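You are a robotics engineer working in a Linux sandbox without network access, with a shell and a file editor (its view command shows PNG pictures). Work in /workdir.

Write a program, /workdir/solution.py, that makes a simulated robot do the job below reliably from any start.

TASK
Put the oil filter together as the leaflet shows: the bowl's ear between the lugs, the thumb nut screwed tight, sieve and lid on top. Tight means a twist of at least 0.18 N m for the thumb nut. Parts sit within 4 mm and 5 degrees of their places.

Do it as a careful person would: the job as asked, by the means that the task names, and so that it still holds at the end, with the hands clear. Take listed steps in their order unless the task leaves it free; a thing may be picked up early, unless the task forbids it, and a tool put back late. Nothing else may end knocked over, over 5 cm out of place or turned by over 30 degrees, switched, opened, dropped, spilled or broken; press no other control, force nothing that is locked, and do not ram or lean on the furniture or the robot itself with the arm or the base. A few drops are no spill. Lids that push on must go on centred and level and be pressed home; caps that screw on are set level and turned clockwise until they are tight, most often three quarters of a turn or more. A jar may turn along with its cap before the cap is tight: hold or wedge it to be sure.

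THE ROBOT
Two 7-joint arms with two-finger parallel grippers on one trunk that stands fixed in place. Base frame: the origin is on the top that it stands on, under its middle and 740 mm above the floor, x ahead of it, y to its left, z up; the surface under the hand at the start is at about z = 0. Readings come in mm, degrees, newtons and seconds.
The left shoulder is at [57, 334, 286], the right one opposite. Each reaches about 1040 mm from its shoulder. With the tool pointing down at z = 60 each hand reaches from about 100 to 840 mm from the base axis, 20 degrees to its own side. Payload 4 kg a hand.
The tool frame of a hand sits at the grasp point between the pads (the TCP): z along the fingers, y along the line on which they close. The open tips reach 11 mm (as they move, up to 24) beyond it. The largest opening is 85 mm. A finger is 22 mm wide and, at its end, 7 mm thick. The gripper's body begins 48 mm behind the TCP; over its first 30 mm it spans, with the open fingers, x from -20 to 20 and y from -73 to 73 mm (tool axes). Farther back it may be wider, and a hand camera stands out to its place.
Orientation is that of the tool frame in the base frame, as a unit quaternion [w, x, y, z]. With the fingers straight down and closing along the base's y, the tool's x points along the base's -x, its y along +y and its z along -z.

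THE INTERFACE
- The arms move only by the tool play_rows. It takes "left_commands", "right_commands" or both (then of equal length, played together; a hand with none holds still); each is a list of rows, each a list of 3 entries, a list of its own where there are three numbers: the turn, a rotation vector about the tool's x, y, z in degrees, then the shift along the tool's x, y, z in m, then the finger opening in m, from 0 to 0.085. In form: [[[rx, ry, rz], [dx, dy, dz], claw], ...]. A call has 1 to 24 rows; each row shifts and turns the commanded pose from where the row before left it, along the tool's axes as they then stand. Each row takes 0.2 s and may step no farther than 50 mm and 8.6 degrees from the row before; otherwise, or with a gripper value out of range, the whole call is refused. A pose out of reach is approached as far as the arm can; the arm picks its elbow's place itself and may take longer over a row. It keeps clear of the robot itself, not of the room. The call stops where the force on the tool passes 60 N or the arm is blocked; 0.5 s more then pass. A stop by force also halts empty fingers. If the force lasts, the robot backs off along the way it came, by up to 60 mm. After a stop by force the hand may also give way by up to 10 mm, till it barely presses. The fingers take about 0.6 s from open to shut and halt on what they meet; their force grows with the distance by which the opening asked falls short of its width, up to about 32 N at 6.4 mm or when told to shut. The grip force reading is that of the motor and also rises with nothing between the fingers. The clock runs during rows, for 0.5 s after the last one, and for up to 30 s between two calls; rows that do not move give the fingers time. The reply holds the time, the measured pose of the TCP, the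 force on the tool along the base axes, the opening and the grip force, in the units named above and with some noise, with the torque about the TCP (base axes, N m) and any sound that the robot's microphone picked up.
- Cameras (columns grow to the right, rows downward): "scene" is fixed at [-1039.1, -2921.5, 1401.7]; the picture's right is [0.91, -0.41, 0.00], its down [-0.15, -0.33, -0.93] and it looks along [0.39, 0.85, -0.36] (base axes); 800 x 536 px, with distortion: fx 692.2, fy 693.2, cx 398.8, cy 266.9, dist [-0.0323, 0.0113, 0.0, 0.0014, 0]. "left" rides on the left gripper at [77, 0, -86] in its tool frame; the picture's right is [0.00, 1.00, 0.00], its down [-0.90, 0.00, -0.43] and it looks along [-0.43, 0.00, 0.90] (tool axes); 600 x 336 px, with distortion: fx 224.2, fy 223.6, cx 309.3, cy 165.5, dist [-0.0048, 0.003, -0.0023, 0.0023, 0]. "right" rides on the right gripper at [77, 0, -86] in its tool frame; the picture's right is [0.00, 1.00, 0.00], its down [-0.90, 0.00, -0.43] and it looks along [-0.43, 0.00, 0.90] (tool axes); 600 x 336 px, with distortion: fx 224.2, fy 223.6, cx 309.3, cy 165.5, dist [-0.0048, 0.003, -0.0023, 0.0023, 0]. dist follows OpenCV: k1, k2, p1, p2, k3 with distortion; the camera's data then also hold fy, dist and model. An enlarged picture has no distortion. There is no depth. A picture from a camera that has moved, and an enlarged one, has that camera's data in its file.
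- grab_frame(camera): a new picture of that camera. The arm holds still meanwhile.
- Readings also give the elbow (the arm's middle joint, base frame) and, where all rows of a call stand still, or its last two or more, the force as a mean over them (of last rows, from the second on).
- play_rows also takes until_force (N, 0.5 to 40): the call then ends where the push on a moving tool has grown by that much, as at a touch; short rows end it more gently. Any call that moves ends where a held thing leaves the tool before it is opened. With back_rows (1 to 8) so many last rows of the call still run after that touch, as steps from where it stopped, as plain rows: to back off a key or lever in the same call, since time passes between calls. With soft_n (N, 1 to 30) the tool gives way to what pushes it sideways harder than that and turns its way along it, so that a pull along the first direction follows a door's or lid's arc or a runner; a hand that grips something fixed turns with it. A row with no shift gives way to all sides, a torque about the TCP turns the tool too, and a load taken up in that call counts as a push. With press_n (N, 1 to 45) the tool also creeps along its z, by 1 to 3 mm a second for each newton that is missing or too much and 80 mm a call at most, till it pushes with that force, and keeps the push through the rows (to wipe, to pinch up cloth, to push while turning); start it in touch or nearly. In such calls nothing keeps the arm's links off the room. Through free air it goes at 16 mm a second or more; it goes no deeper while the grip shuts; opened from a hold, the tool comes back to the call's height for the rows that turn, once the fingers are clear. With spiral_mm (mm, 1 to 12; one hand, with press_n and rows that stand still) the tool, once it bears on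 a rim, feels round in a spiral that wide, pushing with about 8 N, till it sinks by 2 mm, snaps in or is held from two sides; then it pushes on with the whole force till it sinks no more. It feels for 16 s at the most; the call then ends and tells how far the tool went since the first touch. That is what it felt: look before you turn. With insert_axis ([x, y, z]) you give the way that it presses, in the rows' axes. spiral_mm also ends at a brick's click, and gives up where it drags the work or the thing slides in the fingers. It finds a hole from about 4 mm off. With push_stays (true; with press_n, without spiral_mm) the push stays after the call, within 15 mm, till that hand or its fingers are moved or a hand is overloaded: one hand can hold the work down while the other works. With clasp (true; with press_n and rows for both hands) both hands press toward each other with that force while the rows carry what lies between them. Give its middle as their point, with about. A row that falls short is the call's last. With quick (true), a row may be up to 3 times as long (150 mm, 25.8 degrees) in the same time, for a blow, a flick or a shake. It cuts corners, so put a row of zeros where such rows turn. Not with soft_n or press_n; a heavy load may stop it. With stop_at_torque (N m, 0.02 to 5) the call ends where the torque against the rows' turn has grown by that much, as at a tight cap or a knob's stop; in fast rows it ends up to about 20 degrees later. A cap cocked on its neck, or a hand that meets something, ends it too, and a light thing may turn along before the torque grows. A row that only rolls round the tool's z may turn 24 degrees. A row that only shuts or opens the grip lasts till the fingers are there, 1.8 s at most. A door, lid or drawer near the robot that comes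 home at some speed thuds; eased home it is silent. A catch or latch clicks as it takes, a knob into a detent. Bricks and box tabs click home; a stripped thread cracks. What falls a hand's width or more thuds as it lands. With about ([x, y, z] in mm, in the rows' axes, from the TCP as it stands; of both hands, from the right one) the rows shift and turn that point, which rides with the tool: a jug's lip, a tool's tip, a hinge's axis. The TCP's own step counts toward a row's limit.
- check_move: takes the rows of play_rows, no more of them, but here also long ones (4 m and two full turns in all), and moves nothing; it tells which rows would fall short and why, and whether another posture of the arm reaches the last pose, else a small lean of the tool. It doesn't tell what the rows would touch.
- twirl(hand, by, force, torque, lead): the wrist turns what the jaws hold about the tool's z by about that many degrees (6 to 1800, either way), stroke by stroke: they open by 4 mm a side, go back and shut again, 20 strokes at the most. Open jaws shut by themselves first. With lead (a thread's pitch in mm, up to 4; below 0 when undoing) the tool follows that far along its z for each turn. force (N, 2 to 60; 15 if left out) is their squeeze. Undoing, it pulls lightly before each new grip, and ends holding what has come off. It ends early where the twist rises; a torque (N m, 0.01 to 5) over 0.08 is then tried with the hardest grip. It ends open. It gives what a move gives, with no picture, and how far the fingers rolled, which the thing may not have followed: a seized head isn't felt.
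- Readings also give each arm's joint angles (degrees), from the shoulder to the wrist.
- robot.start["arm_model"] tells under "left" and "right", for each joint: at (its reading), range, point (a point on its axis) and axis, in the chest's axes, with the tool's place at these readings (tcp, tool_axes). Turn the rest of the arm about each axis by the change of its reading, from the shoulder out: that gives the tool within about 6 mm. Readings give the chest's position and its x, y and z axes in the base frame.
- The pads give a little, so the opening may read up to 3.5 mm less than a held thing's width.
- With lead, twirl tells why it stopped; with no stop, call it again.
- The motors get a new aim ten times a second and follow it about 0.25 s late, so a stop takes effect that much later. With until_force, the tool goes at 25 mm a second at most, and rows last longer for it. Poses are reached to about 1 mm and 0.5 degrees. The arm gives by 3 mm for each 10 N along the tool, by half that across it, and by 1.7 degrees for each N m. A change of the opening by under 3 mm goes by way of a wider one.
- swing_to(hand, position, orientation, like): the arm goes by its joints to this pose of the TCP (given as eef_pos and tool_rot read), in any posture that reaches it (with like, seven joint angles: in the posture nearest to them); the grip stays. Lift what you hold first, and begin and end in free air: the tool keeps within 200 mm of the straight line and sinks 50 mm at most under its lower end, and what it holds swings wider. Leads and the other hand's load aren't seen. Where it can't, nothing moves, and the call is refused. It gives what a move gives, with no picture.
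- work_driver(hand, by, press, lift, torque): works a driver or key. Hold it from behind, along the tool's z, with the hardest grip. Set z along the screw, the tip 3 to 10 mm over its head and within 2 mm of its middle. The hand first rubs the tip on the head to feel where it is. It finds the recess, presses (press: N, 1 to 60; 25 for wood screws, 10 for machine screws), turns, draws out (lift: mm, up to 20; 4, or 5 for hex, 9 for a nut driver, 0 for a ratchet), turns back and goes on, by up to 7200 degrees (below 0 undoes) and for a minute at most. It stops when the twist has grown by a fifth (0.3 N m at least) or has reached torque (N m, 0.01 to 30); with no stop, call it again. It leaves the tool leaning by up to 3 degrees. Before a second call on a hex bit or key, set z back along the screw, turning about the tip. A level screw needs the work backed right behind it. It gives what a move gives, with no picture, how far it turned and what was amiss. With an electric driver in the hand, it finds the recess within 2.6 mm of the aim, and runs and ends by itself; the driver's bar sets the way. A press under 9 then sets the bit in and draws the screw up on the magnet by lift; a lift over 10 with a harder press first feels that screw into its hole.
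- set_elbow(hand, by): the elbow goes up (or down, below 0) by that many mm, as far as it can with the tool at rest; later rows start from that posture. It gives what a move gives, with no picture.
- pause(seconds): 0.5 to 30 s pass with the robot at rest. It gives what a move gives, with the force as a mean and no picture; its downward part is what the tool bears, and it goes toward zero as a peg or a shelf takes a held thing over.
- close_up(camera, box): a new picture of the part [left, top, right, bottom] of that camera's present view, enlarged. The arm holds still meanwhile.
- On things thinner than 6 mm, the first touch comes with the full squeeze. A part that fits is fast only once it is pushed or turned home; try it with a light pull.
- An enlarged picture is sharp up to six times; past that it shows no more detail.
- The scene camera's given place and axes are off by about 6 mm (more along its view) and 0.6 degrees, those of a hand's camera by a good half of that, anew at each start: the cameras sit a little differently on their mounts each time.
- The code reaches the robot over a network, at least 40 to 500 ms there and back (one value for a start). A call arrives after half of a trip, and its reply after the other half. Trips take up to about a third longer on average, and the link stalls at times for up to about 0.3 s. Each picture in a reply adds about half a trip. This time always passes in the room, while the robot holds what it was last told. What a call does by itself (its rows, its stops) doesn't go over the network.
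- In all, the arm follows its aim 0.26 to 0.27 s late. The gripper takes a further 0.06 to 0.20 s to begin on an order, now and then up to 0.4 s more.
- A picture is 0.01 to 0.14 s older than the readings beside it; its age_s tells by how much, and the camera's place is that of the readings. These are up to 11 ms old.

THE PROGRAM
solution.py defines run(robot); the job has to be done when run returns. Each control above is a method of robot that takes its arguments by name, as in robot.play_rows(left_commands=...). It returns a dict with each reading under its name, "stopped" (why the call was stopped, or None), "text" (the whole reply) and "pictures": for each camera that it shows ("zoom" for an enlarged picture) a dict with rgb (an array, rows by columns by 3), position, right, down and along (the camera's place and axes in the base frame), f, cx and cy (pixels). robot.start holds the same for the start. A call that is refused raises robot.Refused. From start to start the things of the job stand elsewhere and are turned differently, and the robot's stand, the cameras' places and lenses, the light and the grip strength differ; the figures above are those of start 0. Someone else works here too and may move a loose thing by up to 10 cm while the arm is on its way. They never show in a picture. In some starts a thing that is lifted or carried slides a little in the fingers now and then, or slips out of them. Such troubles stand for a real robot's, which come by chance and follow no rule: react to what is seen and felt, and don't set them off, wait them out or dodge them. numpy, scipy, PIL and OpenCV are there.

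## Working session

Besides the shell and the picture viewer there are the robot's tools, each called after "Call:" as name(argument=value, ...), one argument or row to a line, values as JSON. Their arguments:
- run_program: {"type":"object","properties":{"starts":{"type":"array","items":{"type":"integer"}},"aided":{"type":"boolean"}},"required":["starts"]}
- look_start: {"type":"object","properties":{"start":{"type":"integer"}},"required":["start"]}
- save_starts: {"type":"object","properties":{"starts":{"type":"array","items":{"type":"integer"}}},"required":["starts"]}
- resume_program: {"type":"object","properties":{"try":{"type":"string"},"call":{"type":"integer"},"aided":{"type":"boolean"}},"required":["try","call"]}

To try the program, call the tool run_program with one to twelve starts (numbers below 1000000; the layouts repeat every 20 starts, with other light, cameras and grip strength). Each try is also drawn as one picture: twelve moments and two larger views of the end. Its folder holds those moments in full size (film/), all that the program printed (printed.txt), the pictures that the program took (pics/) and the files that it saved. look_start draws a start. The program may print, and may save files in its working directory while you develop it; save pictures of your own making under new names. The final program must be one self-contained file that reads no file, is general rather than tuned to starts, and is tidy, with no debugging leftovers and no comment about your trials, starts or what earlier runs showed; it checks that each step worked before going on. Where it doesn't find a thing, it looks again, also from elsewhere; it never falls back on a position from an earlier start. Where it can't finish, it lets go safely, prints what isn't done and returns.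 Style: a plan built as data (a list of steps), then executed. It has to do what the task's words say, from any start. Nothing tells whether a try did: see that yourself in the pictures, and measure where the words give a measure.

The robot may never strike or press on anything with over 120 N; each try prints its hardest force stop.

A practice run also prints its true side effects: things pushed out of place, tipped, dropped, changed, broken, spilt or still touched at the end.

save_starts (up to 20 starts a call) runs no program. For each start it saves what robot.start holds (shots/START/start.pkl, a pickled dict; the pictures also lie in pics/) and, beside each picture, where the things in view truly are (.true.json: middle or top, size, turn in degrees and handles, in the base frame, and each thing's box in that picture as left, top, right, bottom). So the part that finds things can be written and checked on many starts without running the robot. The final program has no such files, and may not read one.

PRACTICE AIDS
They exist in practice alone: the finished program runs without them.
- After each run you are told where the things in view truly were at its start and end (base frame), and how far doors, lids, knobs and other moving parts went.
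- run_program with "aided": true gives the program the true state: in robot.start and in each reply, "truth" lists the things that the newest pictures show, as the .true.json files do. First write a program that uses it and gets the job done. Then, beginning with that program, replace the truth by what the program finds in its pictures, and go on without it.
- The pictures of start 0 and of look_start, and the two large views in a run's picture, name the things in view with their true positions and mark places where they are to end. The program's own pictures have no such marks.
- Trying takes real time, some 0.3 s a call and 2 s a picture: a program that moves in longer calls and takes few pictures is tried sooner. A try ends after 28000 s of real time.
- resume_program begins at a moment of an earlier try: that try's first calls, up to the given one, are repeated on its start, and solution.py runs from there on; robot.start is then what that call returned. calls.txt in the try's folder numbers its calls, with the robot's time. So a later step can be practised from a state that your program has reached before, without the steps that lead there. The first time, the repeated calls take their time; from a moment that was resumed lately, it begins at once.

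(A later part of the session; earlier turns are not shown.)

View /workdir/v/a.png

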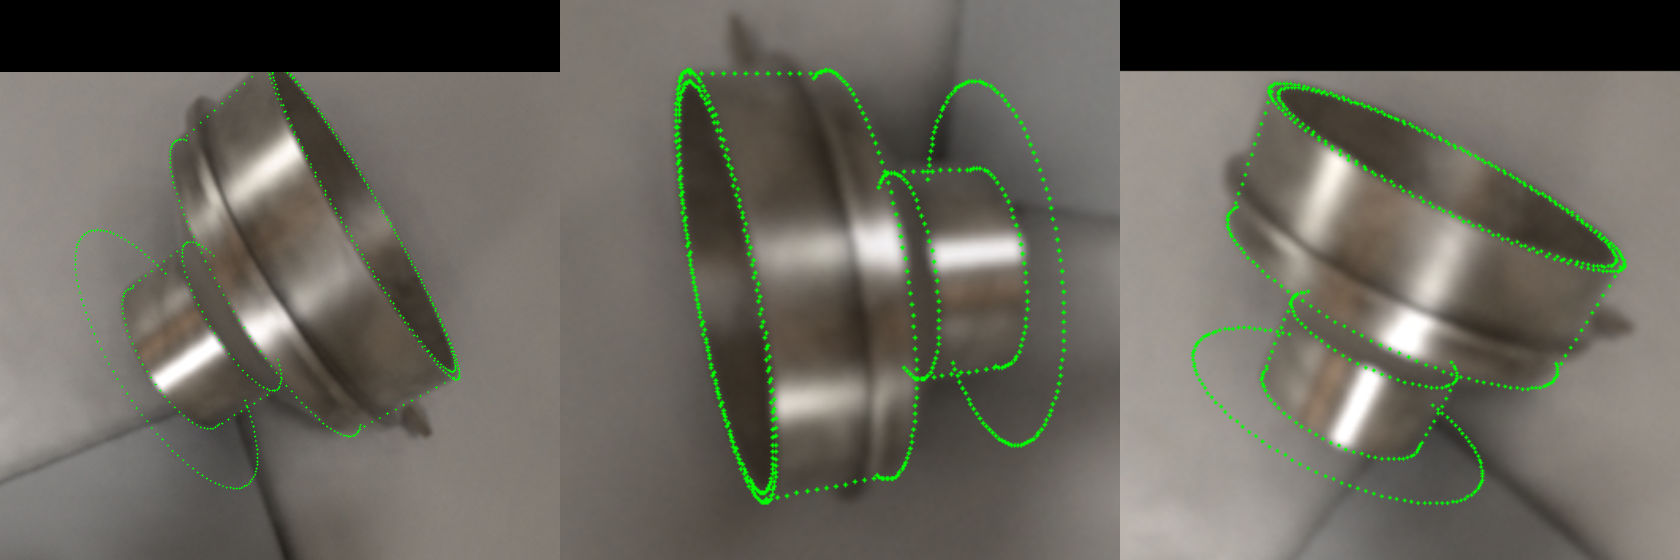

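```bash
cd /workdir && ls && wc -l src/*.py && cat mk.sh && cat src/a_base.py src/b_parts.py
```

```text
__pycache__
dev.py
e1.py
e10.py
e11.py
e12.py
e13.py
e2.py
e3.py
e4.py
e5.py
e6.py
e7.py
e8.py
e9.py
final.py
fv.py
geo.py
held.py
lg.sh
lib0.py
lib1.py
mk.sh
mont.py
mounts.pkl
pics
pv.py
runs
shots
solution.py
src
src_bak1
src_bak2
start0
sub.py
t_a.py
t_any.py
t_any2.py
t_b.py
t_bias.py
t_c.py
t_cal.py
t_col.py
t_d.py
t_drop.py
t_e.py
t_f.py
t_fit.py
t_flip.py
t_flip2.py
t_g.py
t_lf.py
t_lf2.py
t_m.py
t_m1.py
t_n2.py
t_nut.py
t_nutins.py
t_p.py
t_rz.py
t_rz2.py
t_rz3.py
t_sits.py
t_sits2.py
t_step.py
t_tip.py
t_tip2.py
tab.py
v
  111 src/a_base.py
  134 src/b_parts.py
  378 src/c_view.py
  212 src/d_arm.py
  107 src/e_room.py
  686 src/f_job.py
   65 src/x_dbg.py
   27 src/y_drop.py
 1720 total
#!/bin/bash
cd /workdir; cat src/a_base.py src/b_parts.py src/c_view.py src/d_arm.py src/e_room.py src/f_job.py > final.py
if [ "$1" = final ]; then cp final.py solution.py; else cat final.py src/x_dbg.py "$@" > solution.py; fi
python3 -m py_compile solution.py
"""Assemble the oil filter as its leaflet shows.

Lengths are in mm, angles in degrees, forces in N, all in the base frame.
A part's own frame has its origin in the middle of its underside, z along its
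axis and x toward its ear or handle.
"""
from contextlib import suppress
from dataclasses import astuple, dataclass
from itertools import product

import cv2
import numpy as np
from scipy.spatial.transform import Rotation

# ------------------------------------------------------------------ geometry

UP = np.array([0.0, 0.0, 1.0])


def turn(vector):
    """Rotation matrix of a rotation vector."""
    return cv2.Rodrigues(np.radians(np.asarray(vector, float)))[0]


def turn_vector(matrix):
    return Rotation.from_matrix(matrix).as_rotvec(degrees=True)


def unit(vector):
    return np.asarray(vector, float) / max(np.linalg.norm(vector), 1e-12)


def cross(a, b):
    return np.array([a[1] * b[2] - a[2] * b[1], a[2] * b[0] - a[0] * b[2], a[0] * b[1] - a[1] * b[0]])


def angle_between(a, b):
    return np.degrees(np.arctan2(np.linalg.norm(cross(a, b)), np.dot(a, b)))


def align(a, b):
    """The shortest rotation that takes direction a to direction b."""
    return turn(unit(cross(a, b)) * angle_between(a, b))


def level(degrees):
    """The horizontal direction with this bearing."""
    return np.array([np.cos(np.radians(degrees)), np.sin(np.radians(degrees)), 0.0])


def bearing(vector):
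    return np.degrees(np.arctan2(vector[1], vector[0]))


def wrap(degrees):
    return (degrees + 180.0) % 360.0 - 180.0


def gap(a, b):
    """Horizontal distance."""
    return float(np.hypot(a[0] - b[0], a[1] - b[1]))


class Pose:
    def __init__(self, at, axes=None):
        self.at = np.array(at, float)
        self.axes = np.eye(3) if axes is None else axes

    def __matmul__(self, other):
        return Pose(self.place(other.at), self.axes @ other.axes)

    def place(self, points):
        return np.asarray(points, float) @ self.axes.T + self.at

    def local(self, points):
        return (np.asarray(points, float) - self.at) @ self.axes

    def inverse(self):
        return Pose(-self.at @ self.axes, self.axes.T)

    def shifted(self, shift):
        return Pose(self.at + shift, self.axes)

    def raised(self, height):
        return self.shifted(UP * height)

    def spun(self, degrees):
        return Pose(self.at, self.axes @ turn([0, 0, degrees]))

    def levelled(self, height):
        """Set upright, about the point at this height on the axis."""
        return Pose(self.place([0, 0, height]) - UP * height, align(self.axis, UP) @ self.axes)

    @property
    def axis(self):
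        return self.axes[:, 2]

    @property
    def tilt(self):
        return angle_between(self.axis, UP)

    @property
    def spin(self):
        return bearing(self.axes[:, 0])


def hanging(heading, lean=0.0):
    """Tool axes: fingers down, camera toward `heading`, the tips leant toward the camera's side."""
    return turn([0, 0, heading]) @ np.diag([1.0, -1.0, -1.0]) @ turn([0, lean, 0])


# --------------------------------------------------------------------- parts

def ring(radius, z, gate=(0, 0, 0), flutes=0.0, count=None):
    """Edge samples of a circle: point, tangent and gate.

    A gate (side, radius, z) hides a sample unless its line of sight passes
    inside (side -1) or outside (side 1) that circle.
    """
    count = count or int(np.clip(2 * radius, 24, 96))
    angle = np.linspace(0, 2 * np.pi, count, endpoint=False)
    reach = radius + flutes * np.cos(12 * angle)
    points = np.stack([reach * np.cos(angle), reach * np.sin(angle), np.full(count, z)], 1)
    along = np.roll(points, -1, 0) - np.roll(points, 1, 0)
    return np.hstack([points, along / np.linalg.norm(along, axis=1)[:, None], np.tile(gate, (count, 1))])


def holes(count, distance, radius, z, gate):
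    """Edge samples of a circle of holes."""
    hole = ring(radius, z, gate, count=6)
    return np.vstack([hole + np.r_[distance * level(360 * k / count), np.zeros(6)] for k in range(count)])


def lines(gate, *segments, step=1.0):
    """Edge samples of straight segments and of their mirror images in y."""
    rows = []
    for start, end in np.array(segments, float):
        count = int(np.linalg.norm(end - start) / step) + 1
        for mirror in ([1, 1, 1], [1, -1, 1]):
            rows.append(np.hstack([np.linspace(start, end, count) * mirror,
                                   np.tile(unit(end - start) * mirror, (count, 1)), np.tile(gate, (count, 1))]))
    return np.vstack(rows)


def drum_edges(part, sight, step):
    """Edge samples of a part's body, counted from its middle, as they show toward any direction."""
    across = unit(cross(UP, sight))
    rows = [ring(radius, z, count=int(2 * np.pi * radius / step) + 2)
            for radius, *ends in (*part.drums, (part.bore, 0, part.height)) if radius for z in ends]
    rows += [np.r_[side * radius * across + z * UP, UP, 0, 0, 0]
             for radius, low, high in part.drums for z in np.arange(low + 2, high - 1, step) for side in (-1, 1)]
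    edges = np.vstack(rows)
    rays = edges[:, None, :3] + np.linspace(1, 1.5 * part.radius, 40)[:, None] * unit(sight)
    radial, z = np.hypot(rays[..., 0], rays[..., 1]), rays[..., 2]
    inside = [(radial < radius - 0.3) & (low + 0.2 < z) & (z < high - 0.2) for radius, low, high in part.drums]
    return edges[~np.any(inside, axis=(0, 2))] - np.r_[part.height / 2 * UP, np.zeros(6)]


@dataclass(frozen=True)
class Paint:
    """Bounds on a surface's look, beside the rest of the picture."""
    shade: tuple = (0, 9)
    redness: tuple = (-6, 6)
    grain: tuple = (0, 9)


@dataclass(frozen=True, eq=False)
class Part:
    name: str
    radius: float
    height: float
    edges: tuple              # what shows from above, the outline first
    face: tuple               # radius and height at which the paint shows
    paint: Paint = Paint()
    period: float = 0.0       # the turn after which the edges repeat; 0 if they are all round
    marker: object = None     # edges of the ear or handle, which tell how it is turned
    horns: tuple = ()         # what stands out along x: (x, radius, top)
    grip_width: float = 0.0   # what the fingers close on
    grip_z: float = 0.0       # height of the fingertips over the underside
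    grip_radius: float = 0.0  # above 0: held by its wall, this far from the axis
    tubes: tuple = ()         # the room it takes up, if not solid: (inner radius, outer radius, top)
    drums: tuple = ()         # its body, the widest piece first: (radius, bottom, top)
    bore: float = 0.0         # the radius of its hole or mouth
    tipped: tuple = ()        # how it lies once it has fallen over: tilt, and height of its middle
    busy: tuple = (0, 1)      # how densely edges lie on its face, in contrast to the part below it

    @property
    def small(self):
        """Whether it goes on the stud, inside the bowl."""
        return self.radius < 40

    def middle(self, pose):
        return pose.place([0, 0, self.height / 2])

    def ground(self, pose):
        """The height of its lowest point."""
        return min(pose.place(ring(radius, z)[:, :3])[:, 2].min() for radius, *ends in self.drums for z in ends)


TEAL, STEEL = Paint(redness=(-60, -6)), Paint(redness=(-6, 30))
SOLID = -99.0  # as an inner radius
POT = Part(
    "oil pot", 66, 100, (ring(65.8, 99.4), ring(63.2, 99.9), ring(63, 4, (-1, 62.5, 100), count=32)), (48, 100), TEAL,
    marker=lines((1, 64, 100), [(72, 14.5, 111), (80, 14.5, 111)], [(72, 8.9, 111), (80, 8.9, 111)],
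                 [(84, 5.5, 90), (103, 5.5, 90)]),
    horns=((74, 17, 112), (100, 14, 97), (-79, 14, 105)), tubes=((63, 66, 100),))
BOWL = Part(
    "strainer bowl", 66, 82, (ring(61.9, 82), ring(59, 82), ring(59, 47.5, (-1, 58, 82)), ring(30, 30, (-1, 58, 82))),
    (48, 82), STEEL, marker=lines((1, 63, 82), [(68, 8, 57), (93, 8, 57)], [(94, 1, 57), (94, 7, 57)]),
    horns=((72, 11, 58), (86, 11, 58)), grip_width=3, grip_z=64, grip_radius=60.5,
    tubes=((59, 62, 82), (52, 62, 45), (45, 62, 41), (38, 62, 37), (30, 62, 32), (SOLID, 4, 60)),
    drums=((62, 45, 82), (32.5, 0, 28)), bore=59, tipped=(58, 49))
FELT = Part(
    "felt disc", 28.4, 8, (ring(28.4, 7.6), ring(5.25, 8.2)), (23, 8), Paint(shade=(0.7, 9), grain=(0, 0.08)),
    grip_width=56, grip_z=1.5, drums=((28.4, 0, 8),), bore=5.25, tipped=(80, 29), busy=(0, 0.19))
CARTRIDGE = Part(
    "charcoal cartridge", 27.5, 22, (ring(27.4, 21.9), ring(5.25, 22.2), ring(27.4, 0.8, (1, 28.5, 22))),
    (18, 22), Paint(shade=(0, 0.6)),
    grip_width=54, grip_z=9, drums=((27.4, 0, 22),), bore=5.25, tipped=(90, 28), busy=(0, 0.05))
PLATE = Part(
    "pressure plate", 28.3, 13,
    (ring(28.1, 1.6, (1, 11, 13)), ring(4.75, 12.7), ring(9.8, 12.7), holes(16, 22.9, 2.15, 2, (1, 11, 13))),
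    (23, 2), Paint(shade=(0.35, 9), grain=(0.02, 9)), period=22.5,
    grip_width=20, grip_z=3.5, drums=((28.1, 0, 2), (9.8, 2, 13)), bore=4.75, tipped=(149, 12), busy=(0.14, 1))
NUT = Part(
    "thumb nut", 16, 18,
    (ring(15.25, 17.6, (-1, 18, 28), 0.72, 72), ring(4.25, 18.1), ring(14.75, 18.1, (1, 17.5, 28), 0.72, 72),
     ring(15.15, 5.5, (1, 17, 18), 0.72, 72)), (10, 18), Paint(redness=(14, 99)), period=30,
    grip_width=31, grip_z=4, drums=((15.3, 5.5, 18), (9, 0, 5.5)), bore=4.25, tipped=(90, 17), busy=(0, 0.12))
SIEVE = Part(
    "crumb sieve", 63.5, 26,
    (ring(54.8, 26), ring(63.45, 14.5, (1, 58.5, 26)), ring(57.5, 26), ring(54.9, 2.2, (-1, 54, 26))), (35, 26), STEEL,
    grip_width=3, grip_z=15.5, grip_radius=56.2, drums=((63.45, 12, 14.5), (57.5, 0, 26)), bore=54.8)
LID = Part(
    "oil pot lid", 60, 37, (ring(60, 9, (1, 15, 36)), ring(13.4, 35.8)), (42, 15), TEAL,
    grip_width=27, grip_z=24, tubes=((SOLID, 60, 16), (SOLID, 14, 37)), drums=((60, 7, 9), (13.4, 28, 36), (53, 0, 7)))
PARTS = (LID, POT, BOWL, SIEVE, NUT, CARTRIDGE, FELT, PLATE)  # the plainest to see first

# The leaflet leans back on its stand. Its frame lies at the middle of its foot, with x toward its back.
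LEAFLET_HALF_WIDTH, LEAFLET_DEPTH, LEAFLET_HEIGHT, LEAFLET_SLOPE = 210.0, 196.0, 265.0, np.sqrt(3)
LEAFLET_EDGES = lines((0, 0, 0), [(4, 0, 6.5), (4, 210, 6.5)], [(4, 210, 6.5), (130, 210, 225)],
                      [(51, 0, 88), (51, 200, 88)], [(95, 0, 164), (95, 200, 164)], [(8, 0, 13), (130, 0, 225)],
                      [(51, 100.5, 88), (130, 100.5, 225)], step=10)
```

```bash
cd /workdir && cat src/c_view.py
```

```text
# -------------------------------------------------------------------- vision

CAMERA_ON_TOOL = Pose([77, 0, -86], turn([0, -25.5, 0]) @ turn([0, 0, 90]))


def tip_reach(opening):
    """How far the fingertips stand beyond the TCP at this opening."""
    return float(np.interp(opening, [0, 20, 30, 42, 55, 70, 85], [24.2, 24.2, 23.6, 22.3, 20.0, 16.2, 10.9]))


def box_corners(xs, ys, zs):
    return np.array([(x, y, z) for x in xs for y in ys for z in zs], float)


def finger_boxes(opening):
    """Both fingers' pads, backs and knuckles, as bounds along the tool's axes."""
    tip, half = tip_reach(opening), opening / 2
    return [((-x, x), (side * half, side * (half + thickness)), (tip - start, tip - end))
            for side in (-1, 1) for x, thickness, start, end in ((11, 7.5, 0, 39), (8, 14.5, 5, 42), (15, 34, 41, 56))]


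class View:
    """A hand camera's picture. `mount` (shift and turn) corrects the camera's given pose."""

    def __init__(self, picture, mount, opening):
        self.rgb = np.ascontiguousarray(picture["rgb"], np.uint8)
        self.lab = cv2.cvtColor(self.rgb.astype(np.float32) / 255, cv2.COLOR_RGB2Lab)
        self.smooth = cv2.GaussianBlur(self.lab, (0, 0), 0.7)
        self.sharp = edge_directions(self.smooth, 0.8)
        self.focal = np.array([picture["f"], picture.get("fy", picture["f"])], float)
        self.centre = np.array([picture["cx"], picture["cy"]], float)
        self.dist = np.array(picture.get("dist", np.zeros(5)), float)
        axes = np.array([picture[name] for name in ("right", "down", "along")], float).T
        self.given = Pose(picture["position"], Rotation.from_matrix(axes).as_matrix())
        self.tool = self.given @ CAMERA_ON_TOOL.inverse()
        self.remount(mount)
        self.free = np.zeros(self.rgb.shape[:2], np.uint8)
        self.free[3:-3, 3:-3] = 1
        self.hide_fingers(opening)
        self.typical = np.median(self.lab[self.free > 0], axis=0)

    def remount(self, mount):
        self.camera = self.given @ Pose(mount[:3], turn(mount[3:]))

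    def project(self, points):
        local = self.camera.local(points)
        depth = np.maximum(local[..., 2], 1.0)
        x, y = np.clip(local[..., 0] / depth, -4, 4), np.clip(local[..., 1] / depth, -4, 4)
        if self.dist.any():
            k1, k2, p1, p2, k3 = self.dist
            r2 = np.minimum(x * x + y * y, 4.0)
            gain = 1 + r2 * (k1 + r2 * (k2 + r2 * k3))
            x, y = (x * gain + 2 * p1 * x * y + p2 * (r2 + 2 * x * x),
                    y * gain + 2 * p2 * x * y + p1 * (r2 + 2 * y * y))
        return np.stack([x, y], -1) * self.focal + self.centre

    def scale(self, point):
        """Pixels for each mm at this point."""
        return self.focal[0] / max(self.camera.local(point)[2], 20.0)

    @staticmethod
    def read(image, pixels):
        pixels = np.asarray(pixels, np.float32)
        count = pixels.size // 2
        grid = np.resize(pixels, (count // 1024 + 1, min(count, 1024), 2))
        values = cv2.remap(image, grid, None, cv2.INTER_LINEAR).reshape((-1,) + image.shape[2:])
        return values[:count].reshape(pixels.shape[:-1] + image.shape[2:])

    def sees(self, pixels):
        return self.read(self.free, pixels) > 0

    def hide(self, points):
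        """Mask what lies behind the convex body with these corners."""
        cv2.fillConvexPoly(self.free, cv2.convexHull(np.round(self.project(points)).astype(np.int32)), 0)
        self.layers = {}

    def hide_part(self, part, pose):
        self.hide(pose.place(np.vstack([ring(part.radius + 1, z)[:, :3] for z in (0, part.height)])))

    def hide_edges(self, part, pose):
        """Mask the rings of a part, and leave what lies between them."""
        for edge in part.edges[:3] if part.small else part.edges:
            line = np.round(self.project(pose.place(edge[:, :3]))).astype(np.int32)
            cv2.polylines(self.free, [line], True, 0, int(2 * self.scale(pose.at)) + 2)
        self.layers = {}

    def hide_fingers(self, opening):
        for box in finger_boxes(opening):
            self.hide(self.tool.place(box_corners(*[(min(span) - 1.5, max(span) + 1.5) for span in box])))
        for side in (-1, 1):
            knuckle = box_corners((-20, 20), side * (opening / 2 + np.array([1, 36])), [tip_reach(opening) - 46])
            self.hide(self.tool.place(np.vstack([knuckle, box_corners((-20, 20), (side * 5, side * 75), [-75])])))
        self.hide(self.tool.place(box_corners((-21, 21), (-24, 24), (-47, -75))))

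    def directions(self, blur):
        """Edge strength (0 to 1) times the cosine and sine of twice the edge's direction."""
        if blur not in self.layers:
            self.layers[blur] = cv2.GaussianBlur(self.sharp * self.free[..., None], (0, 0), blur)
        return self.layers[blur]


def edge_directions(lab, faint):
    """Only sharp edges count, so shadows and highlights mostly drop out."""
    gx = cv2.Scharr(lab, cv2.CV_32F, 1, 0) / 32
    gy = cv2.Scharr(lab, cv2.CV_32F, 0, 1) / 32
    power = (gx * gx + gy * gy).sum(2) + 1e-6
    slope = np.sqrt(power)
    ridge = np.maximum(slope - cv2.morphologyEx(slope, cv2.MORPH_OPEN, np.ones((5, 5), np.uint8)), 0) ** 2
    strength = ridge / (cv2.dilate(ridge, np.ones((3, 3), np.uint8)) + faint ** 2)
    return np.dstack([(gx * gx - gy * gy).sum(2), (2 * gx * gy).sum(2)]) * (strength / power)[..., None]


def unhidden(view, edges, pose):
    """Which edge samples the part itself leaves in sight."""
    eye = pose.local(view.camera.at)
    points, side, radius, z = edges[:, :3], edges[:, 6], edges[:, 7], edges[:, 8]
    share = (z - points[:, 2]) / np.maximum(eye[2] - points[:, 2], 1.0)
    crossing = points[:, :2] + share[:, None] * (eye[:2] - points[:, :2])
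    return side * (np.linalg.norm(crossing, axis=1) - radius) >= 0


def spread_out(points, at, axes):
    """The points as each of many poses places them."""
    return at[:, None] + points @ axes.transpose(0, 2, 1)


def edge_scores(view, edges, at, axes, blur):
    """How well each of many poses lays the edges on the picture's edges."""
    points = spread_out(edges[:, :3], at, axes)
    pixels = view.project(points)
    along = view.project(points + edges[:, 3:6] @ axes.transpose(0, 2, 1)) - pixels
    dx, dy = along[..., 0], along[..., 1]
    found = view.read(view.directions(blur), pixels)
    return ((found[..., 0] * (dy * dy - dx * dx) - found[..., 1] * 2 * dx * dy) / (dx * dx + dy * dy + 1e-9)).mean(1)


def trace(view, edges, pose, reach):
    """The picture's nearest edge, within `reach` pixels, for each sample in sight."""
    pixels = view.project(pose.place(edges[:, :3]))
    along = view.project(pose.place(edges[:, :3] + edges[:, 3:6])) - pixels
    along /= np.linalg.norm(along, axis=1)[:, None] + 1e-9
    normal = along[:, ::-1] * [-1, 1]
    steps = np.arange(-reach - 0.75, reach + 0.76, 0.25)
    line = pixels[:, None] + steps[None, :, None] * normal[:, None]
    profile = sum(view.read(view.smooth, line + k * along[:, None]) for k in (-1.5, 0, 1.5)) / 3
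    slope = np.linalg.norm(profile[:, 4:] - profile[:, :-4], axis=2)
    offsets = steps[3:-3]
    peak = (slope[:, 1:-1] >= slope[:, :-2]) & (slope[:, 1:-1] > slope[:, 2:])
    best = np.argmax(peak * np.sqrt(slope[:, 1:-1]) * (1 - 0.6 * (offsets / (reach + 0.1)) ** 2), 1)
    row = np.arange(len(edges))
    before, top, after = slope[row, best], slope[row, best + 1], slope[row, best + 2]
    offset = offsets[best] + 0.125 * np.clip((after - before) / np.maximum(2 * top - before - after, 1e-6), -1, 1)
    in_sight = view.sees(pixels) & unhidden(view, edges, pose)
    return pixels + offset[:, None] * normal, normal, in_sight, in_sight & peak[row, best] & (top > 1.0)


@dataclass
class Fit:
    pose: Pose
    support: float  # share of the edges in sight that the picture confirms
    seen: float     # share of the edges in sight


def descend(misses, start, tolerance, rounds=4):
    """Robust least squares, tied weakly to zero. `misses` takes a stack of parameter vectors."""
    best, probes = start, np.vstack([np.zeros(len(start)), 1e-3 * np.eye(len(start))])
    for _ in range(rounds):
        values = misses(best + probes)
        slopes = (values[1:] - values[0]) / 1e-3
        weighted = slopes / (tolerance ** 2 + values[0] ** 2)
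        best = best - np.linalg.solve(weighted @ slopes.T + 0.5 * np.eye(len(best)), weighted @ values[0] + 0.5 * best)
    return best


def fit_edges(view, edges, guess, spread, frame=np.eye(3)):
    """Fit a part's pose. `spread` holds the doubt in the guess: three shifts and three turns in `frame`."""
    spread = np.array(spread, float)
    free = spread > 0
    pivot = guess.place([0, 0, edges[:, 2].max()])
    scale = view.scale(pivot)

    def posed(changes):
        full = np.zeros((len(changes), 6))
        full[:, free] = changes * spread[free]
        spins = Rotation.from_rotvec(full[:, 3:] @ frame.T, degrees=True).as_matrix()
        return pivot + full[:, :3] @ frame.T + spins @ (guess.at - pivot), spins @ guess.axes

    def pose_of(change):
        at, axes = posed(change[None])
        return Pose(at[0], axes[0])

    def settle(change):
        """Pull the edges onto the traced ones."""
        for reach in (1.5, 1.0, 0.7, 0.6):
            found, normal, in_sight, hit = trace(view, edges, pose_of(change), max(reach * scale, 1.5))

            def misses(changes):
                return ((view.project(spread_out(edges[hit, :3], *posed(changes))) - found[hit]) * normal[hit]).sum(2)

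            change = descend(misses, change, max(0.15 * scale, 0.3))
        close = np.exp(-(misses(change[None])[0] / max(0.35 * scale, 0.7)) ** 4).sum()
        seen = in_sight.sum()
        return close - 0.5 * change @ change, Fit(pose_of(change), close / max(seen, 1), seen / len(facing_us))

    facing_us = edges[unhidden(view, edges, guess)]
    sparse = facing_us[::1 + len(facing_us) // 160]
    if len(sparse) < 8:
        return Fit(guess, 0.0, 0.0)
    # Several islands of a random search narrow down on the best poses, on ever sharper edges.
    random = np.random.default_rng(0)
    islands = random.normal(size=(5, 1000, free.sum())) * np.linspace(0.6, 1.4, 5)[:, None, None]
    for blur in (1.5, 1.2, 1.0, 0.8, 0.6, 0.5, 0.4, 0.3):
        changes = islands.reshape(-1, free.sum())
        scores = edge_scores(view, sparse, *posed(changes), max(round(blur * scale * 2) / 2, 0.5))
        order = np.argsort(-(scores * (1 - 0.01 * (changes ** 2).sum(1))).reshape(5, -1), axis=1)
        best = np.take_along_axis(islands, order[:, :16, None], axis=1)
        first, second, third = (best[:, random.integers(16, size=200)] for _ in range(3))
        islands = np.hstack([best, first + 0.6 * (second - third) + random.normal(size=first.shape) * 0.04])
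    return max((settle(change) for change in best[:, 0]), key=lambda result: result[0])[1]


def fit_part(view, part, guess, spread, frame=np.eye(3)):
    """`spread` holds three shifts and two tilts."""
    return fit_edges(view, np.vstack(part.edges), guess, [*spread, part.period / 2], frame)


def fit_spin(view, part, pose, within=180.0):
    """Turn the pose about its axis till the ear or handle lies on the picture's."""
    spins = np.arange(-within, within, 0.2)
    poses = [pose.spun(spin) for spin in spins]
    scores = edge_scores(view, part.marker, np.array([p.at for p in poses]), np.array([p.axes for p in poses]),
                         max(round(view.scale(pose.at) * 0.8) / 2, 0.5))
    best = poses[int(np.argmax(scores))]
    return fit_edges(view, part.marker, best, [0, 0, 0, 0, 0, 0.3], best.axes)


def fit_any_way(views, part, middles):
    """The pose of a part that lies any way up with its middle near one of these points, or None."""
    def scores(at, axes, blur, step):
        joint_score, middle = 1.0, at.mean(0)
        for view in views:
            edges = drum_edges(part, (view.camera.at - middle) @ axes[0], step)
            pixels = max(round(blur * view.scale(middles[len(middles) // 2]) * 2) / 2, 0.5)
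            found = np.maximum(edge_scores(view, edges, at, axes, pixels) * (pixels + 0.5), 0)
            joint_score *= (found + 0.03) * np.sqrt(len(edges) * step / part.radius)
        return joint_score ** (1 / len(views))

    guesses, fits, random = [], [], np.random.default_rng(0)
    for tilt in np.arange(7.5, 180 if part in (PLATE, NUT) else 90, 15):
        for heading in np.linspace(0, 360, int(24 * np.sin(np.radians(tilt))) + 1, endpoint=False):
            axes = turn(tilt * level(heading))
            found = scores(middles, axes[None], 2.0, part.radius / 2.5)
            guesses.append((found.max(), Pose(middles[np.argmax(found)], axes)))
    for _, pose in sorted(guesses, key=lambda guess: -guess[0])[:16]:
        for blur in (2.0, 1.5, 1.2, 1.0, 0.8, 0.6, 0.5, 0.4, 0.3, 0.3):
            steps = random.normal(size=(150, 6)) * blur * [0.7, 0.7, 1.2, *[60 / part.radius] * 3]
            steps[0] = 0
            at, axes = pose.at + steps[:, :3], Rotation.from_rotvec(steps[:, 3:], degrees=True).as_matrix() @ pose.axes
            found = scores(at, axes, blur, 2.5)
            pose = Pose(at[np.argmax(found)], axes[np.argmax(found)])
        fits.append((found.max(), pose))
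    score, pose = max(fits, key=lambda fit: fit[0])
    return pose @ Pose(-part.height / 2 * UP) if score > 0.6 else None


def fit_mount(sightings, rim):
    """The camera's mount that best explains one ring, seen in several (view, pose) pairs, and the worst view's miss."""
    doubt = np.array([4, 4, 4, 0.5, 0.5, 0.5, 10, 10, 10, 3, 3, 0.003])
    middle = np.mean([pose.at for _, pose in sightings], 0)
    traces = [(view, *trace(view, rim, pose, 2.0)) for view, pose in sightings]

    def misses_by_view(change):
        mount, shift, tilt, growth = np.split(change * doubt, [6, 9, 11])
        points = Pose(middle + shift, turn([*tilt, 0])).place(rim[:, :3] * (1 + growth))
        for view, found, normal, _, hit in traces:
            view.remount(mount)
            yield ((view.project(points) - found) * normal).sum(1)[hit]

    change = np.zeros(len(doubt))
    for tolerance in (3.0, 1.0, 0.4):
        change = descend(lambda changes: np.array([np.concatenate(list(misses_by_view(c))) for c in changes]),
                         change, tolerance, rounds=6)
    return (change * doubt)[:6], max(np.median(np.abs(miss)) for miss in misses_by_view(change))


def painted_as(view, part, at, axes):
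    """Which of many poses lie on the part's paint."""
    pixels = view.project(spread_out(ring(*part.face, count=14)[:, :3], at, axes))
    lab, free = view.read(view.smooth, pixels), view.sees(pixels)
    share = free / np.maximum(free.sum(1, keepdims=True), 1)
    light, red = (lab[..., 0] * share).sum(1), (lab[..., 1] * share).sum(1)
    grain = (np.abs(lab[..., 0] - np.roll(lab[..., 0], 1, 1)) * share * np.roll(free, 1, 1)).sum(1) / (light + 1)
    looks = (light / view.typical[0], red - view.typical[1], grain)
    return (free.mean(1) > 0.45) & np.all([(low <= look) & (look <= high)
                                          for look, (low, high) in zip(looks, astuple(part.paint))], axis=0)


def table_grid(step, z):
    return np.mgrid[30:760:step, -560:800:step, :1].reshape(3, -1).T + z * UP


def likely_places(view, part, z=4.0, axes=np.eye(3)):
    """Poses that the part may have in this picture, turned like this, with their scores, the best first."""
    step = 2.0 if part is NUT else 3.0
    edges = np.vstack([edge[::len(edge) // count] for edge, count in zip(part.edges, (28, 8))])
    if axes[2, 2] < 0.9:
        edges = drum_edges(part, axes[2], part.radius / 2.5) + np.r_[part.height / 2 * UP, np.zeros(6)]
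    blur = max(round(2 * 0.7 * step * view.focal[0] / (view.camera.at[2] - part.height)) / 2, 1.0)
    grid = table_grid(step, z)
    grid = grid[view.sees(view.project(grid + axes[:, 2] * part.face[1]))]
    places, scores = [], []
    for at in np.array_split(grid, len(grid) // 8000 + 1):
        at = at[painted_as(view, part, at, axes[None])] if len(at) else at
        if len(at):
            places.append(at)
            scores.append(edge_scores(view, edges, at, axes[None], blur) * (blur + 0.5))
    found = []
    if places:
        places, scores = np.vstack(places), np.concatenate(scores)
        while len(found) < 3 and scores.max() > 0:
            best = np.argmax(scores)
            found.append((Pose(places[best], axes), scores[best]))
            scores = np.where(np.linalg.norm(places - places[best], axis=1) < part.radius, 0, scores)
    return found


def likely_tipped(view, part):
    """The same for a part that has fallen over, whichever way."""
    tilt, height = part.tipped
    ways = [turn(tilt * level(heading)) for heading in range(0, 360, 20)]
    return [guess for axes in ways for guess in likely_places(view, part, height - axes[2, 2] * part.height / 2, axes)]


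def best_apart(part, guesses):
    """The three best (pose, score) guesses that lie apart from each other."""
    best = []
    for pose, score in sorted(guesses, key=lambda guess: -guess[1]):
        if all(gap(part.middle(pose), part.middle(other)) > 20 for other, _ in best):
            best.append((pose, score))
    return best[:3]


def fit_leaflet(view):
    """The leaflet's pose, or None."""
    def best_of(at, spins, edges, blur):
        axes = Rotation.from_rotvec(np.outer(spins, UP), degrees=True).as_matrix()
        scores = edge_scores(view, edges, at, axes, blur)
        return Pose(at[np.argmax(scores)], axes[np.argmax(scores)]), scores.max()

    grid = table_grid(8.0, 0.0)
    grid = grid[(grid[:, 0] > 300) & (np.abs(grid[:, 1] - 150) < 350)]
    steps = np.random.default_rng(0).normal(size=(1000, 4)) * [4, 4, 0, 2]
    fits = []
    for spin in range(-12, 13, 6):
        rough = best_of(grid, np.full(len(grid), spin), LEAFLET_EDGES[::3], 2.5)[0]
        fits.append(best_of(rough.at + steps[:, :3], spin + steps[:, 3], LEAFLET_EDGES, 1.0))
    pose, score = max(fits, key=lambda fit: fit[1])
    return pose if score > 0.15 else None


def edge_density(view, points):
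    pixels = view.project(points)
    return np.where(view.sees(pixels), np.linalg.norm(view.read(view.sharp, pixels), axis=1), 0.03).mean()


def clutter(view, part, grasp):
    """How much of the ground on which the fingers come down and close shows edges."""
    half = part.grip_width / 2
    zone = np.mgrid[-12:12.1:1, half + 3:half + 16:1, :1].reshape(3, -1).T
    return edge_density(view, grasp.place(np.vstack([zone, -zone]) + (tip_reach(part.grip_width) + part.grip_z) * UP))


def shows_face(view, part, pose):
    """Whether the picture shows a small part's face at this pose, rather than the part below it."""
    face = np.vstack([ring(share * part.radius, part.face[1], count=60)[:, :3] for share in np.linspace(0.4, 0.85, 14)])
    return part.busy[0] <= edge_density(view, pose.place(face)) <= part.busy[1]
```

```bash
cd /workdir && cat src/d_arm.py src/e_room.py
```

```text
# ---------------------------------------------------------------------- arms

UPPER_ARM, FOREARM, HAND = 420.9, 314.3, 309.5
NEAREST, FARTHEST = 252.0, 728.0  # from the shoulder to the wrist
WIDEST_ROLL = 158.0
SHOULDERS = {"left": np.array([60.0, 330.0, 286.0]), "right": np.array([60.0, -330.0, 286.0])}
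HAND_BOXES = (((-20, 20), (-73, 73), (-48, -78)), ((-40, 40), (-42, 42), (-78, -310)),
              ((40, 100), (-24, 24), (-76, -118)), ((-56, -30), (-25, 25), (-75, -120)),
              ((0, 82), (-45, 45), (-132, -178)))
STILL = (np.zeros(3), np.zeros(3))
SHORT = "it fell short"


class Hitch(Exception):
    """A step went wrong and is to be tried again."""


def hand_points(opening):
    """Points that fill the hand, in the tool frame."""
    return np.vstack([box_corners(*[np.linspace(a, b, int(abs(b - a) / step) + 2) for a, b in box])
                      for boxes, step in ((finger_boxes(opening), 12), (HAND_BOXES, 28)) for box in boxes])


def facing(point, distance, heading, lean, aside=0.0, up=0.0):
    """The tool pose from which the camera sees the point, at these angles off its axis."""
    axes = hanging(heading, lean)
    sight = distance * unit([np.tan(np.radians(aside)), -np.tan(np.radians(up)), 1])
    return Pose(point - axes @ CAMERA_ON_TOOL.place(sight), axes)


class Arm:
    """One arm with its gripper and camera."""

    def __init__(self, robot, side, readings, room):
        self.robot, self.side, self.readings, self.room = robot, side, readings, room
        self.sign = 1 if side == "left" else -1
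        self.shoulder = SHOULDERS[side]
        self.lens = robot.start["pictures"][side]
        self.rest = Pose([230, 600 * self.sign, 380], hanging(60 * self.sign))
        self.mount = np.zeros(6)  # of the camera, see View
        self.bias = np.zeros(3)   # of the position reading, which is less exact than the camera's
        self.opening = 85.0
        self.load = None          # the part in the fingers
        self.hold = None          # its pose in the tool frame
        self.balked_at = []       # poses that it failed to reach

    def reading(self, name):
        return np.array(self.readings[f"{self.side}_{name}"], float)

    @property
    def pose(self):
        return Pose(self.reading("eef_pos") + self.bias,
                    Rotation.from_quat(np.roll(self.reading("tool_rot"), -1)).as_matrix())

    @property
    def width(self):
        return float(self.reading("width"))

    def call(self, name, **arguments):
        try:
            reply = getattr(self.robot, name)(**arguments)
        except self.robot.Refused as refusal:
            raise Hitch(f"{name} was refused: {refusal}") from None
        self.readings.update(reply)
        return reply

    def outline(self):
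        """Points of the hand and its load, in the tool frame."""
        points = [hand_points(self.width)]
        if self.load:
            rings = [(radius, z) for radius, *ends in self.load.drums for z in ends] + [(self.load.radius / 2, 0)]
            points += [self.hold.place(ring(radius, z, count=24)[:, :3]) for radius, z in rings]
            points += [self.hold.place([[x + radius, 0, top - 5]]) for x, radius, top in self.load.horns]
        return np.vstack(points)

    def outward(self, point):
        return bearing(point - self.shoulder)

    def roll(self, pose):
        """The camera's heading, counted from the direction in which the arm reaches out."""
        upright = align(pose.axis, -UP) @ pose.axes
        return wrap(bearing(upright[:, 0]) - self.outward(pose.at))

    def elbow(self, wrist):
        """The elbow's highest place for this place of the wrist."""
        span, out = np.linalg.norm(wrist - self.shoulder), unit(wrist - self.shoulder)
        along = np.clip((UPPER_ARM ** 2 - FOREARM ** 2 + span ** 2) / (2 * span), 0, UPPER_ARM)
        return self.shoulder + along * out + np.sqrt(UPPER_ARM ** 2 - along ** 2) * unit(UP - out[2] * out)

    def strain(self, pose):
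        """0 for an easy pose, more near the joints' stops, infinite beyond them."""
        wrist = pose.place([0, 0, -HAND])
        span = np.linalg.norm(wrist - self.shoulder)
        if not NEAREST < span < FARTHEST or gap(wrist, self.shoulder) < 90:
            return np.inf
        forearm = unit(wrist - self.elbow(wrist))
        hinge = cross(forearm, pose.axis)
        bend = angle_between(forearm, pose.axis)
        twist = angle_between(hinge, cross(UP, wrist - self.shoulder))
        roll = max(angle_between(hinge, -pose.axes[:, 1]), abs(self.roll(pose)))
        if not 6 < bend < 112 or twist > 100 or roll > WIDEST_ROLL:
            return np.inf
        return (max(290 - span, span - 700, 0) / 20 + max(20 - bend, bend - 100, 0) / 10
                + max(twist - 30, 0) / 40 + max(roll - 120, 0) / 40
                + sum(2 + 2 * (angle_between(pose.axes[:, 0], other.axes[:, 0]) < 40)
                      for other in self.balked_at if np.linalg.norm(pose.at - other.at) < 110))

    def course(self, goal):
        """Poses on the way to the goal, round the robot's posts; the wrist never rolls through its stop."""
        start = self.pose
        last_joint = -self.sign * self.reading("joint angles")[6]
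        first_roll, last_roll = last_joint + wrap(self.roll(start) - last_joint), self.roll(goal)
        first_lean, last_lean = (turn_vector(align(-UP, pose.axis)) for pose in (start, goal))
        turning = (abs(last_roll - first_roll + wrap(self.outward(goal.at) - self.outward(start.at)))
                   + np.linalg.norm(last_lean - first_lean))
        poses = []
        for share in np.linspace(0, 1, int(max(gap(start.at, goal.at) / 28, turning / 7.5)) + 2):
            at = start.at + share * (goal.at - start.at)
            for post, berth in ((np.zeros(3), 230.0), *((shoulder, 270.0) for shoulder in SHOULDERS.values())):
                berth = min(berth, gap(start.at, post) + 600 * share, gap(goal.at, post) + 600 * (1 - share))
                at[0] = max(at[0], post[0] + np.sqrt(max(berth ** 2 - (at[1] - post[1]) ** 2, 0)))
            poses.append(Pose(at, turn(first_lean + share * (last_lean - first_lean))
                              @ hanging(self.outward(at) + first_roll + share * (last_roll - first_roll))))
        return poses

    def play(self, rows, **options):
        """Play (turn, shift) rows; returns why the call was stopped, or None."""
        commands = [[np.asarray(spin, float).tolist(), (np.asarray(shift) / 1000).tolist(), self.opening / 1000]
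                    for spin, shift in rows]
        stopped = self.call("play_rows", **{f"{self.side}_commands": commands}, **options)["stopped"]
        if self.load and self.width < 0.5 * self.load.grip_width:
            lost, self.load = self.load, None
            self.room.note_fall(lost, self.pose @ self.hold)
            raise Hitch(f"the {lost.name} has left the fingers")
        return stopped

    def follow(self, goals, step=35.0, **options):
        """Go straight from pose to pose; returns why the hand stopped short, or None."""
        poses = [self.pose]
        for goal in goals:
            start = poses[-1]
            change = start.inverse() @ goal
            spin = turn_vector(change.axes)
            count = int(max(np.linalg.norm(change.at) / step, np.linalg.norm(spin) / 8.4)) + 1
            poses += [start @ Pose(share * change.at, turn(share * spin)) for share in np.arange(1, count + 1) / count]
        for first in range(0, len(poses) - 1, 24):
            stretch = poses[first:first + 25]
            changes = [a.inverse() @ b for a, b in zip(stretch, stretch[1:])]
            stopped = self.play([(turn_vector(change.axes), change.at) for change in changes], **options)
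            miss = stretch[-1].inverse() @ self.pose
            if stopped or np.linalg.norm(miss.at) > 8 or np.linalg.norm(turn_vector(miss.axes)) > 3:
                if not stopped and not options and np.linalg.norm(self.reading("wrist_force")) > 10:
                    self.play([(-turn_vector(change.axes), change.inverse().at) for change in changes[::-1]])
                    return "it met something and went back"
                return stopped or SHORT
        return None

    def move(self, *goals, step=35.0):
        stopped = self.follow(goals, step)
        if stopped == SHORT and np.linalg.norm(self.pose.at - goals[-1].at) < 20:  # a push had left the arm bent
            stopped = self.follow(goals[-1:], step)
        if stopped:
            self.balked_at.append(goals[-1])
            raise Hitch(f"the {self.side} hand was held up: {stopped}")

    def feel(self, goal, step=2.0, force=5.0):
        """Go gently to the goal or to the first touch; returns whether something was touched."""
        return bool(self.follow([goal], step, until_force=force))

    def grip(self, opening):
        if opening != self.opening:
            self.opening = float(opening)
            self.play([STILL])

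    def release(self, opening):
        self.load = None
        self.grip(opening)

    def lift_elbow(self):
        if np.linalg.norm(self.reading("elbow") - self.elbow(self.pose.place([0, 0, -HAND]))) > 90:
            self.call("set_elbow", hand=self.side, by=300)

    @property
    def wound_up(self):
        """Whether the joints that turn the links about themselves have drifted toward their stops."""
        return np.any(np.abs(self.reading("joint angles")[[0, 2, 4]]) > [110, 90, 90])

    def unwind(self):
        """Take the plainest posture for the pose at rest."""
        easy = [-self.sign * self.outward(self.rest.at), 1, 0, 94, 0, 87, -self.sign * self.roll(self.rest)]
        self.call("swing_to", hand=self.side, position=self.rest.at.tolist(), like=np.round(easy, 1).tolist(),
                  orientation=np.roll(Rotation.from_matrix(self.rest.axes).as_quat(), 1).tolist())

    def look(self, point=None, radius=0.0):
        """A picture, enlarged to show this radius round a point if one is given."""
        if point is None:
            picture = self.call("grab_frame", camera=self.side)["pictures"][self.side]
        else:
            lens = self.lens
            size = np.array(lens["rgb"].shape[1::-1], float)
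            local = (self.pose @ CAMERA_ON_TOOL).local(point)
            depth = max(local[2], 20.0)
            span = 2 * lens["f"] * radius * np.linalg.norm(local) / depth ** 2
            half = size / 2 * np.clip(span / size[1], 1 / 5, 1)
            middle = np.clip([lens["cx"], lens["cy"]] + lens["f"] * local[:2] / depth, half, size - half)
            box = np.round(np.r_[middle - half, middle + half]).astype(int).tolist()
            picture = self.call("close_up", camera=self.side, box=box)["pictures"]["zoom"]
        view = View(picture, self.mount, self.width)
        self.bias = view.tool.at - self.reading("eef_pos")
        return view


# ---------------------------------------------------------------------- room

# The robot's own posts and the bracket on its mast: x, y, inner radius, outer radius, top.
POSTS = ((60, 330, SOLID, 55, 420), (60, -330, SOLID, 55, 420), (0, 0, SOLID, 47, 420), (35, 0, SOLID, 36, 110))
WALL = 212.0  # behind the leaflet's foot


def tube_distance(points, tubes):
    """How far a body with these points keeps from upright tubes: outside each, inside it or over it."""
    x, y, inner, outer, top = np.array(tubes, float).T
    radial, above = np.hypot(points[:, :1] - x, points[:, 1:2] - y), points[:, 2:] - top
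    return np.maximum(np.maximum(radial - outer, above).min(0), np.maximum(inner - radial, above).min(0)).min()


def round_posts(poses, outline):
    """The course, bent forward where the outline would pass close to the posts."""
    first, last = (tube_distance(pose.place(outline), POSTS) for pose in (poses[0], poses[-1]))
    bent = []
    for index, pose in enumerate(poses):
        berth = min(30, first + 6 * index, last + 6 * (len(poses) - 1 - index))
        while tube_distance(pose.place(outline), POSTS) < berth:
            pose = pose.shifted([5, 0, 0])
        bent.append(pose)
    return bent


class Room:
    """What is known to stand where."""

    def __init__(self):
        self.places = {}    # part: pose
        self.homes = {}     # part: where it was first found
        self.pile = [POT]   # what is put together so far
        self.leaflet = None

    def put(self, part, pose):
        """Note a part's pose. The pile moves as one."""
        if part in self.pile and part in self.places:
            before = self.places[part]
            spin = pose.spin - before.spin if part.marker is not None else 0
            for other in self.pile:
                self.places[other] = self.places[other].shifted((pose.at - before.at) * [1, 1, 0]).spun(spin)
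        self.places[part] = pose
        self.homes.setdefault(part, pose)

    def add_to_pile(self, part):
        self.pile.append(part)
        if not part.small:
            for other in self.pile:
                self.places[other] = Pose([*self.places[part].at[:2], self.places[other].at[2]], self.places[other].axes)

    def note_fall(self, part, pose):
        """A part that left the fingers at this pose is taken to lie straight below."""
        top = max(self.places[other].at[2] + other.height for other in self.pile)
        on_pile = not part.small and gap(pose.at, self.places[POT].at) < 90
        self.places[part] = Pose([*pose.at[:2], top - (56 if part is BOWL else 8) if on_pile else 4.0],
                                 turn([0, 0, pose.spin]))

    def columns(self, skip=(), leeway=0.0):
        """All parts as upright tubes (x, y, inner radius, outer radius, top); the pile gets more room by `leeway`."""
        rows = []
        for part, pose in self.places.items():
            if part not in skip:
                rise = part.radius * np.sin(np.radians(pose.tilt))
                for inner, outer, top in part.tubes or [(SOLID, part.radius, part.height)]:
                    span = (SOLID, outer + leeway) if leeway and part in self.pile else (inner, outer)
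                    rows.append((*part.middle(pose)[:2], *span, pose.at[2] + rise + top))
                rows += [(*pose.place([x, 0, 0])[:2], SOLID, radius, pose.at[2] + top) for x, radius, top in part.horns]
        return rows

    def distance(self, points, columns, wall=True):
        """How far the points keep from these columns and from the leaflet."""
        nearest = tube_distance(points, columns) if columns else np.inf
        if self.leaflet is None:
            return min(nearest, points[:, 2].min() - LEAFLET_HEIGHT)
        x, y, z = self.leaflet.local(points).T
        outside = np.max([np.abs(y) - LEAFLET_HALF_WIDTH, -x, x - LEAFLET_DEPTH, z - LEAFLET_HEIGHT,
                          (z - LEAFLET_SLOPE * x) / 2], axis=0)
        return min(nearest, outside.min(), WALL - x.max() if wall else np.inf)

    def crowding(self, points, skip=(), ample=15.0):
        """0 with ample room round the points, more with less, infinite where they would touch."""
        distance = self.distance(points, self.columns(skip) + list(POSTS))
        return np.interp(distance / ample, [0, 0.3, 0.6, 1], [7, 1.5, 0.5, 0]) if distance > 1 else np.inf

    def headway(self, points, load):
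        """By how much the points must be raised to pass over everything.

        A load is kept low, except near the pile, which may not be where it was last seen.
        """
        columns = self.columns([load], leeway=100.0)
        lift = max((60 if load else 130) - points[:, 2].min(), 0)
        while self.distance(points + UP * lift, columns, wall=False) < 20:
            lift += 8
        return lift

    def mask(self, view, skip=()):
        """Hide the leaflet and the known parts in a picture."""
        if self.leaflet is not None:
            width = (-LEAFLET_HALF_WIDTH - 2, LEAFLET_HALF_WIDTH + 2)
            view.hide(self.leaflet.place(np.vstack([
                box_corners([0], width, [0]), box_corners([LEAFLET_HEIGHT / LEAFLET_SLOPE], width, [LEAFLET_HEIGHT])])))
        for part, pose in self.places.items():
            if part not in skip:
                view.hide_part(part, pose)
```

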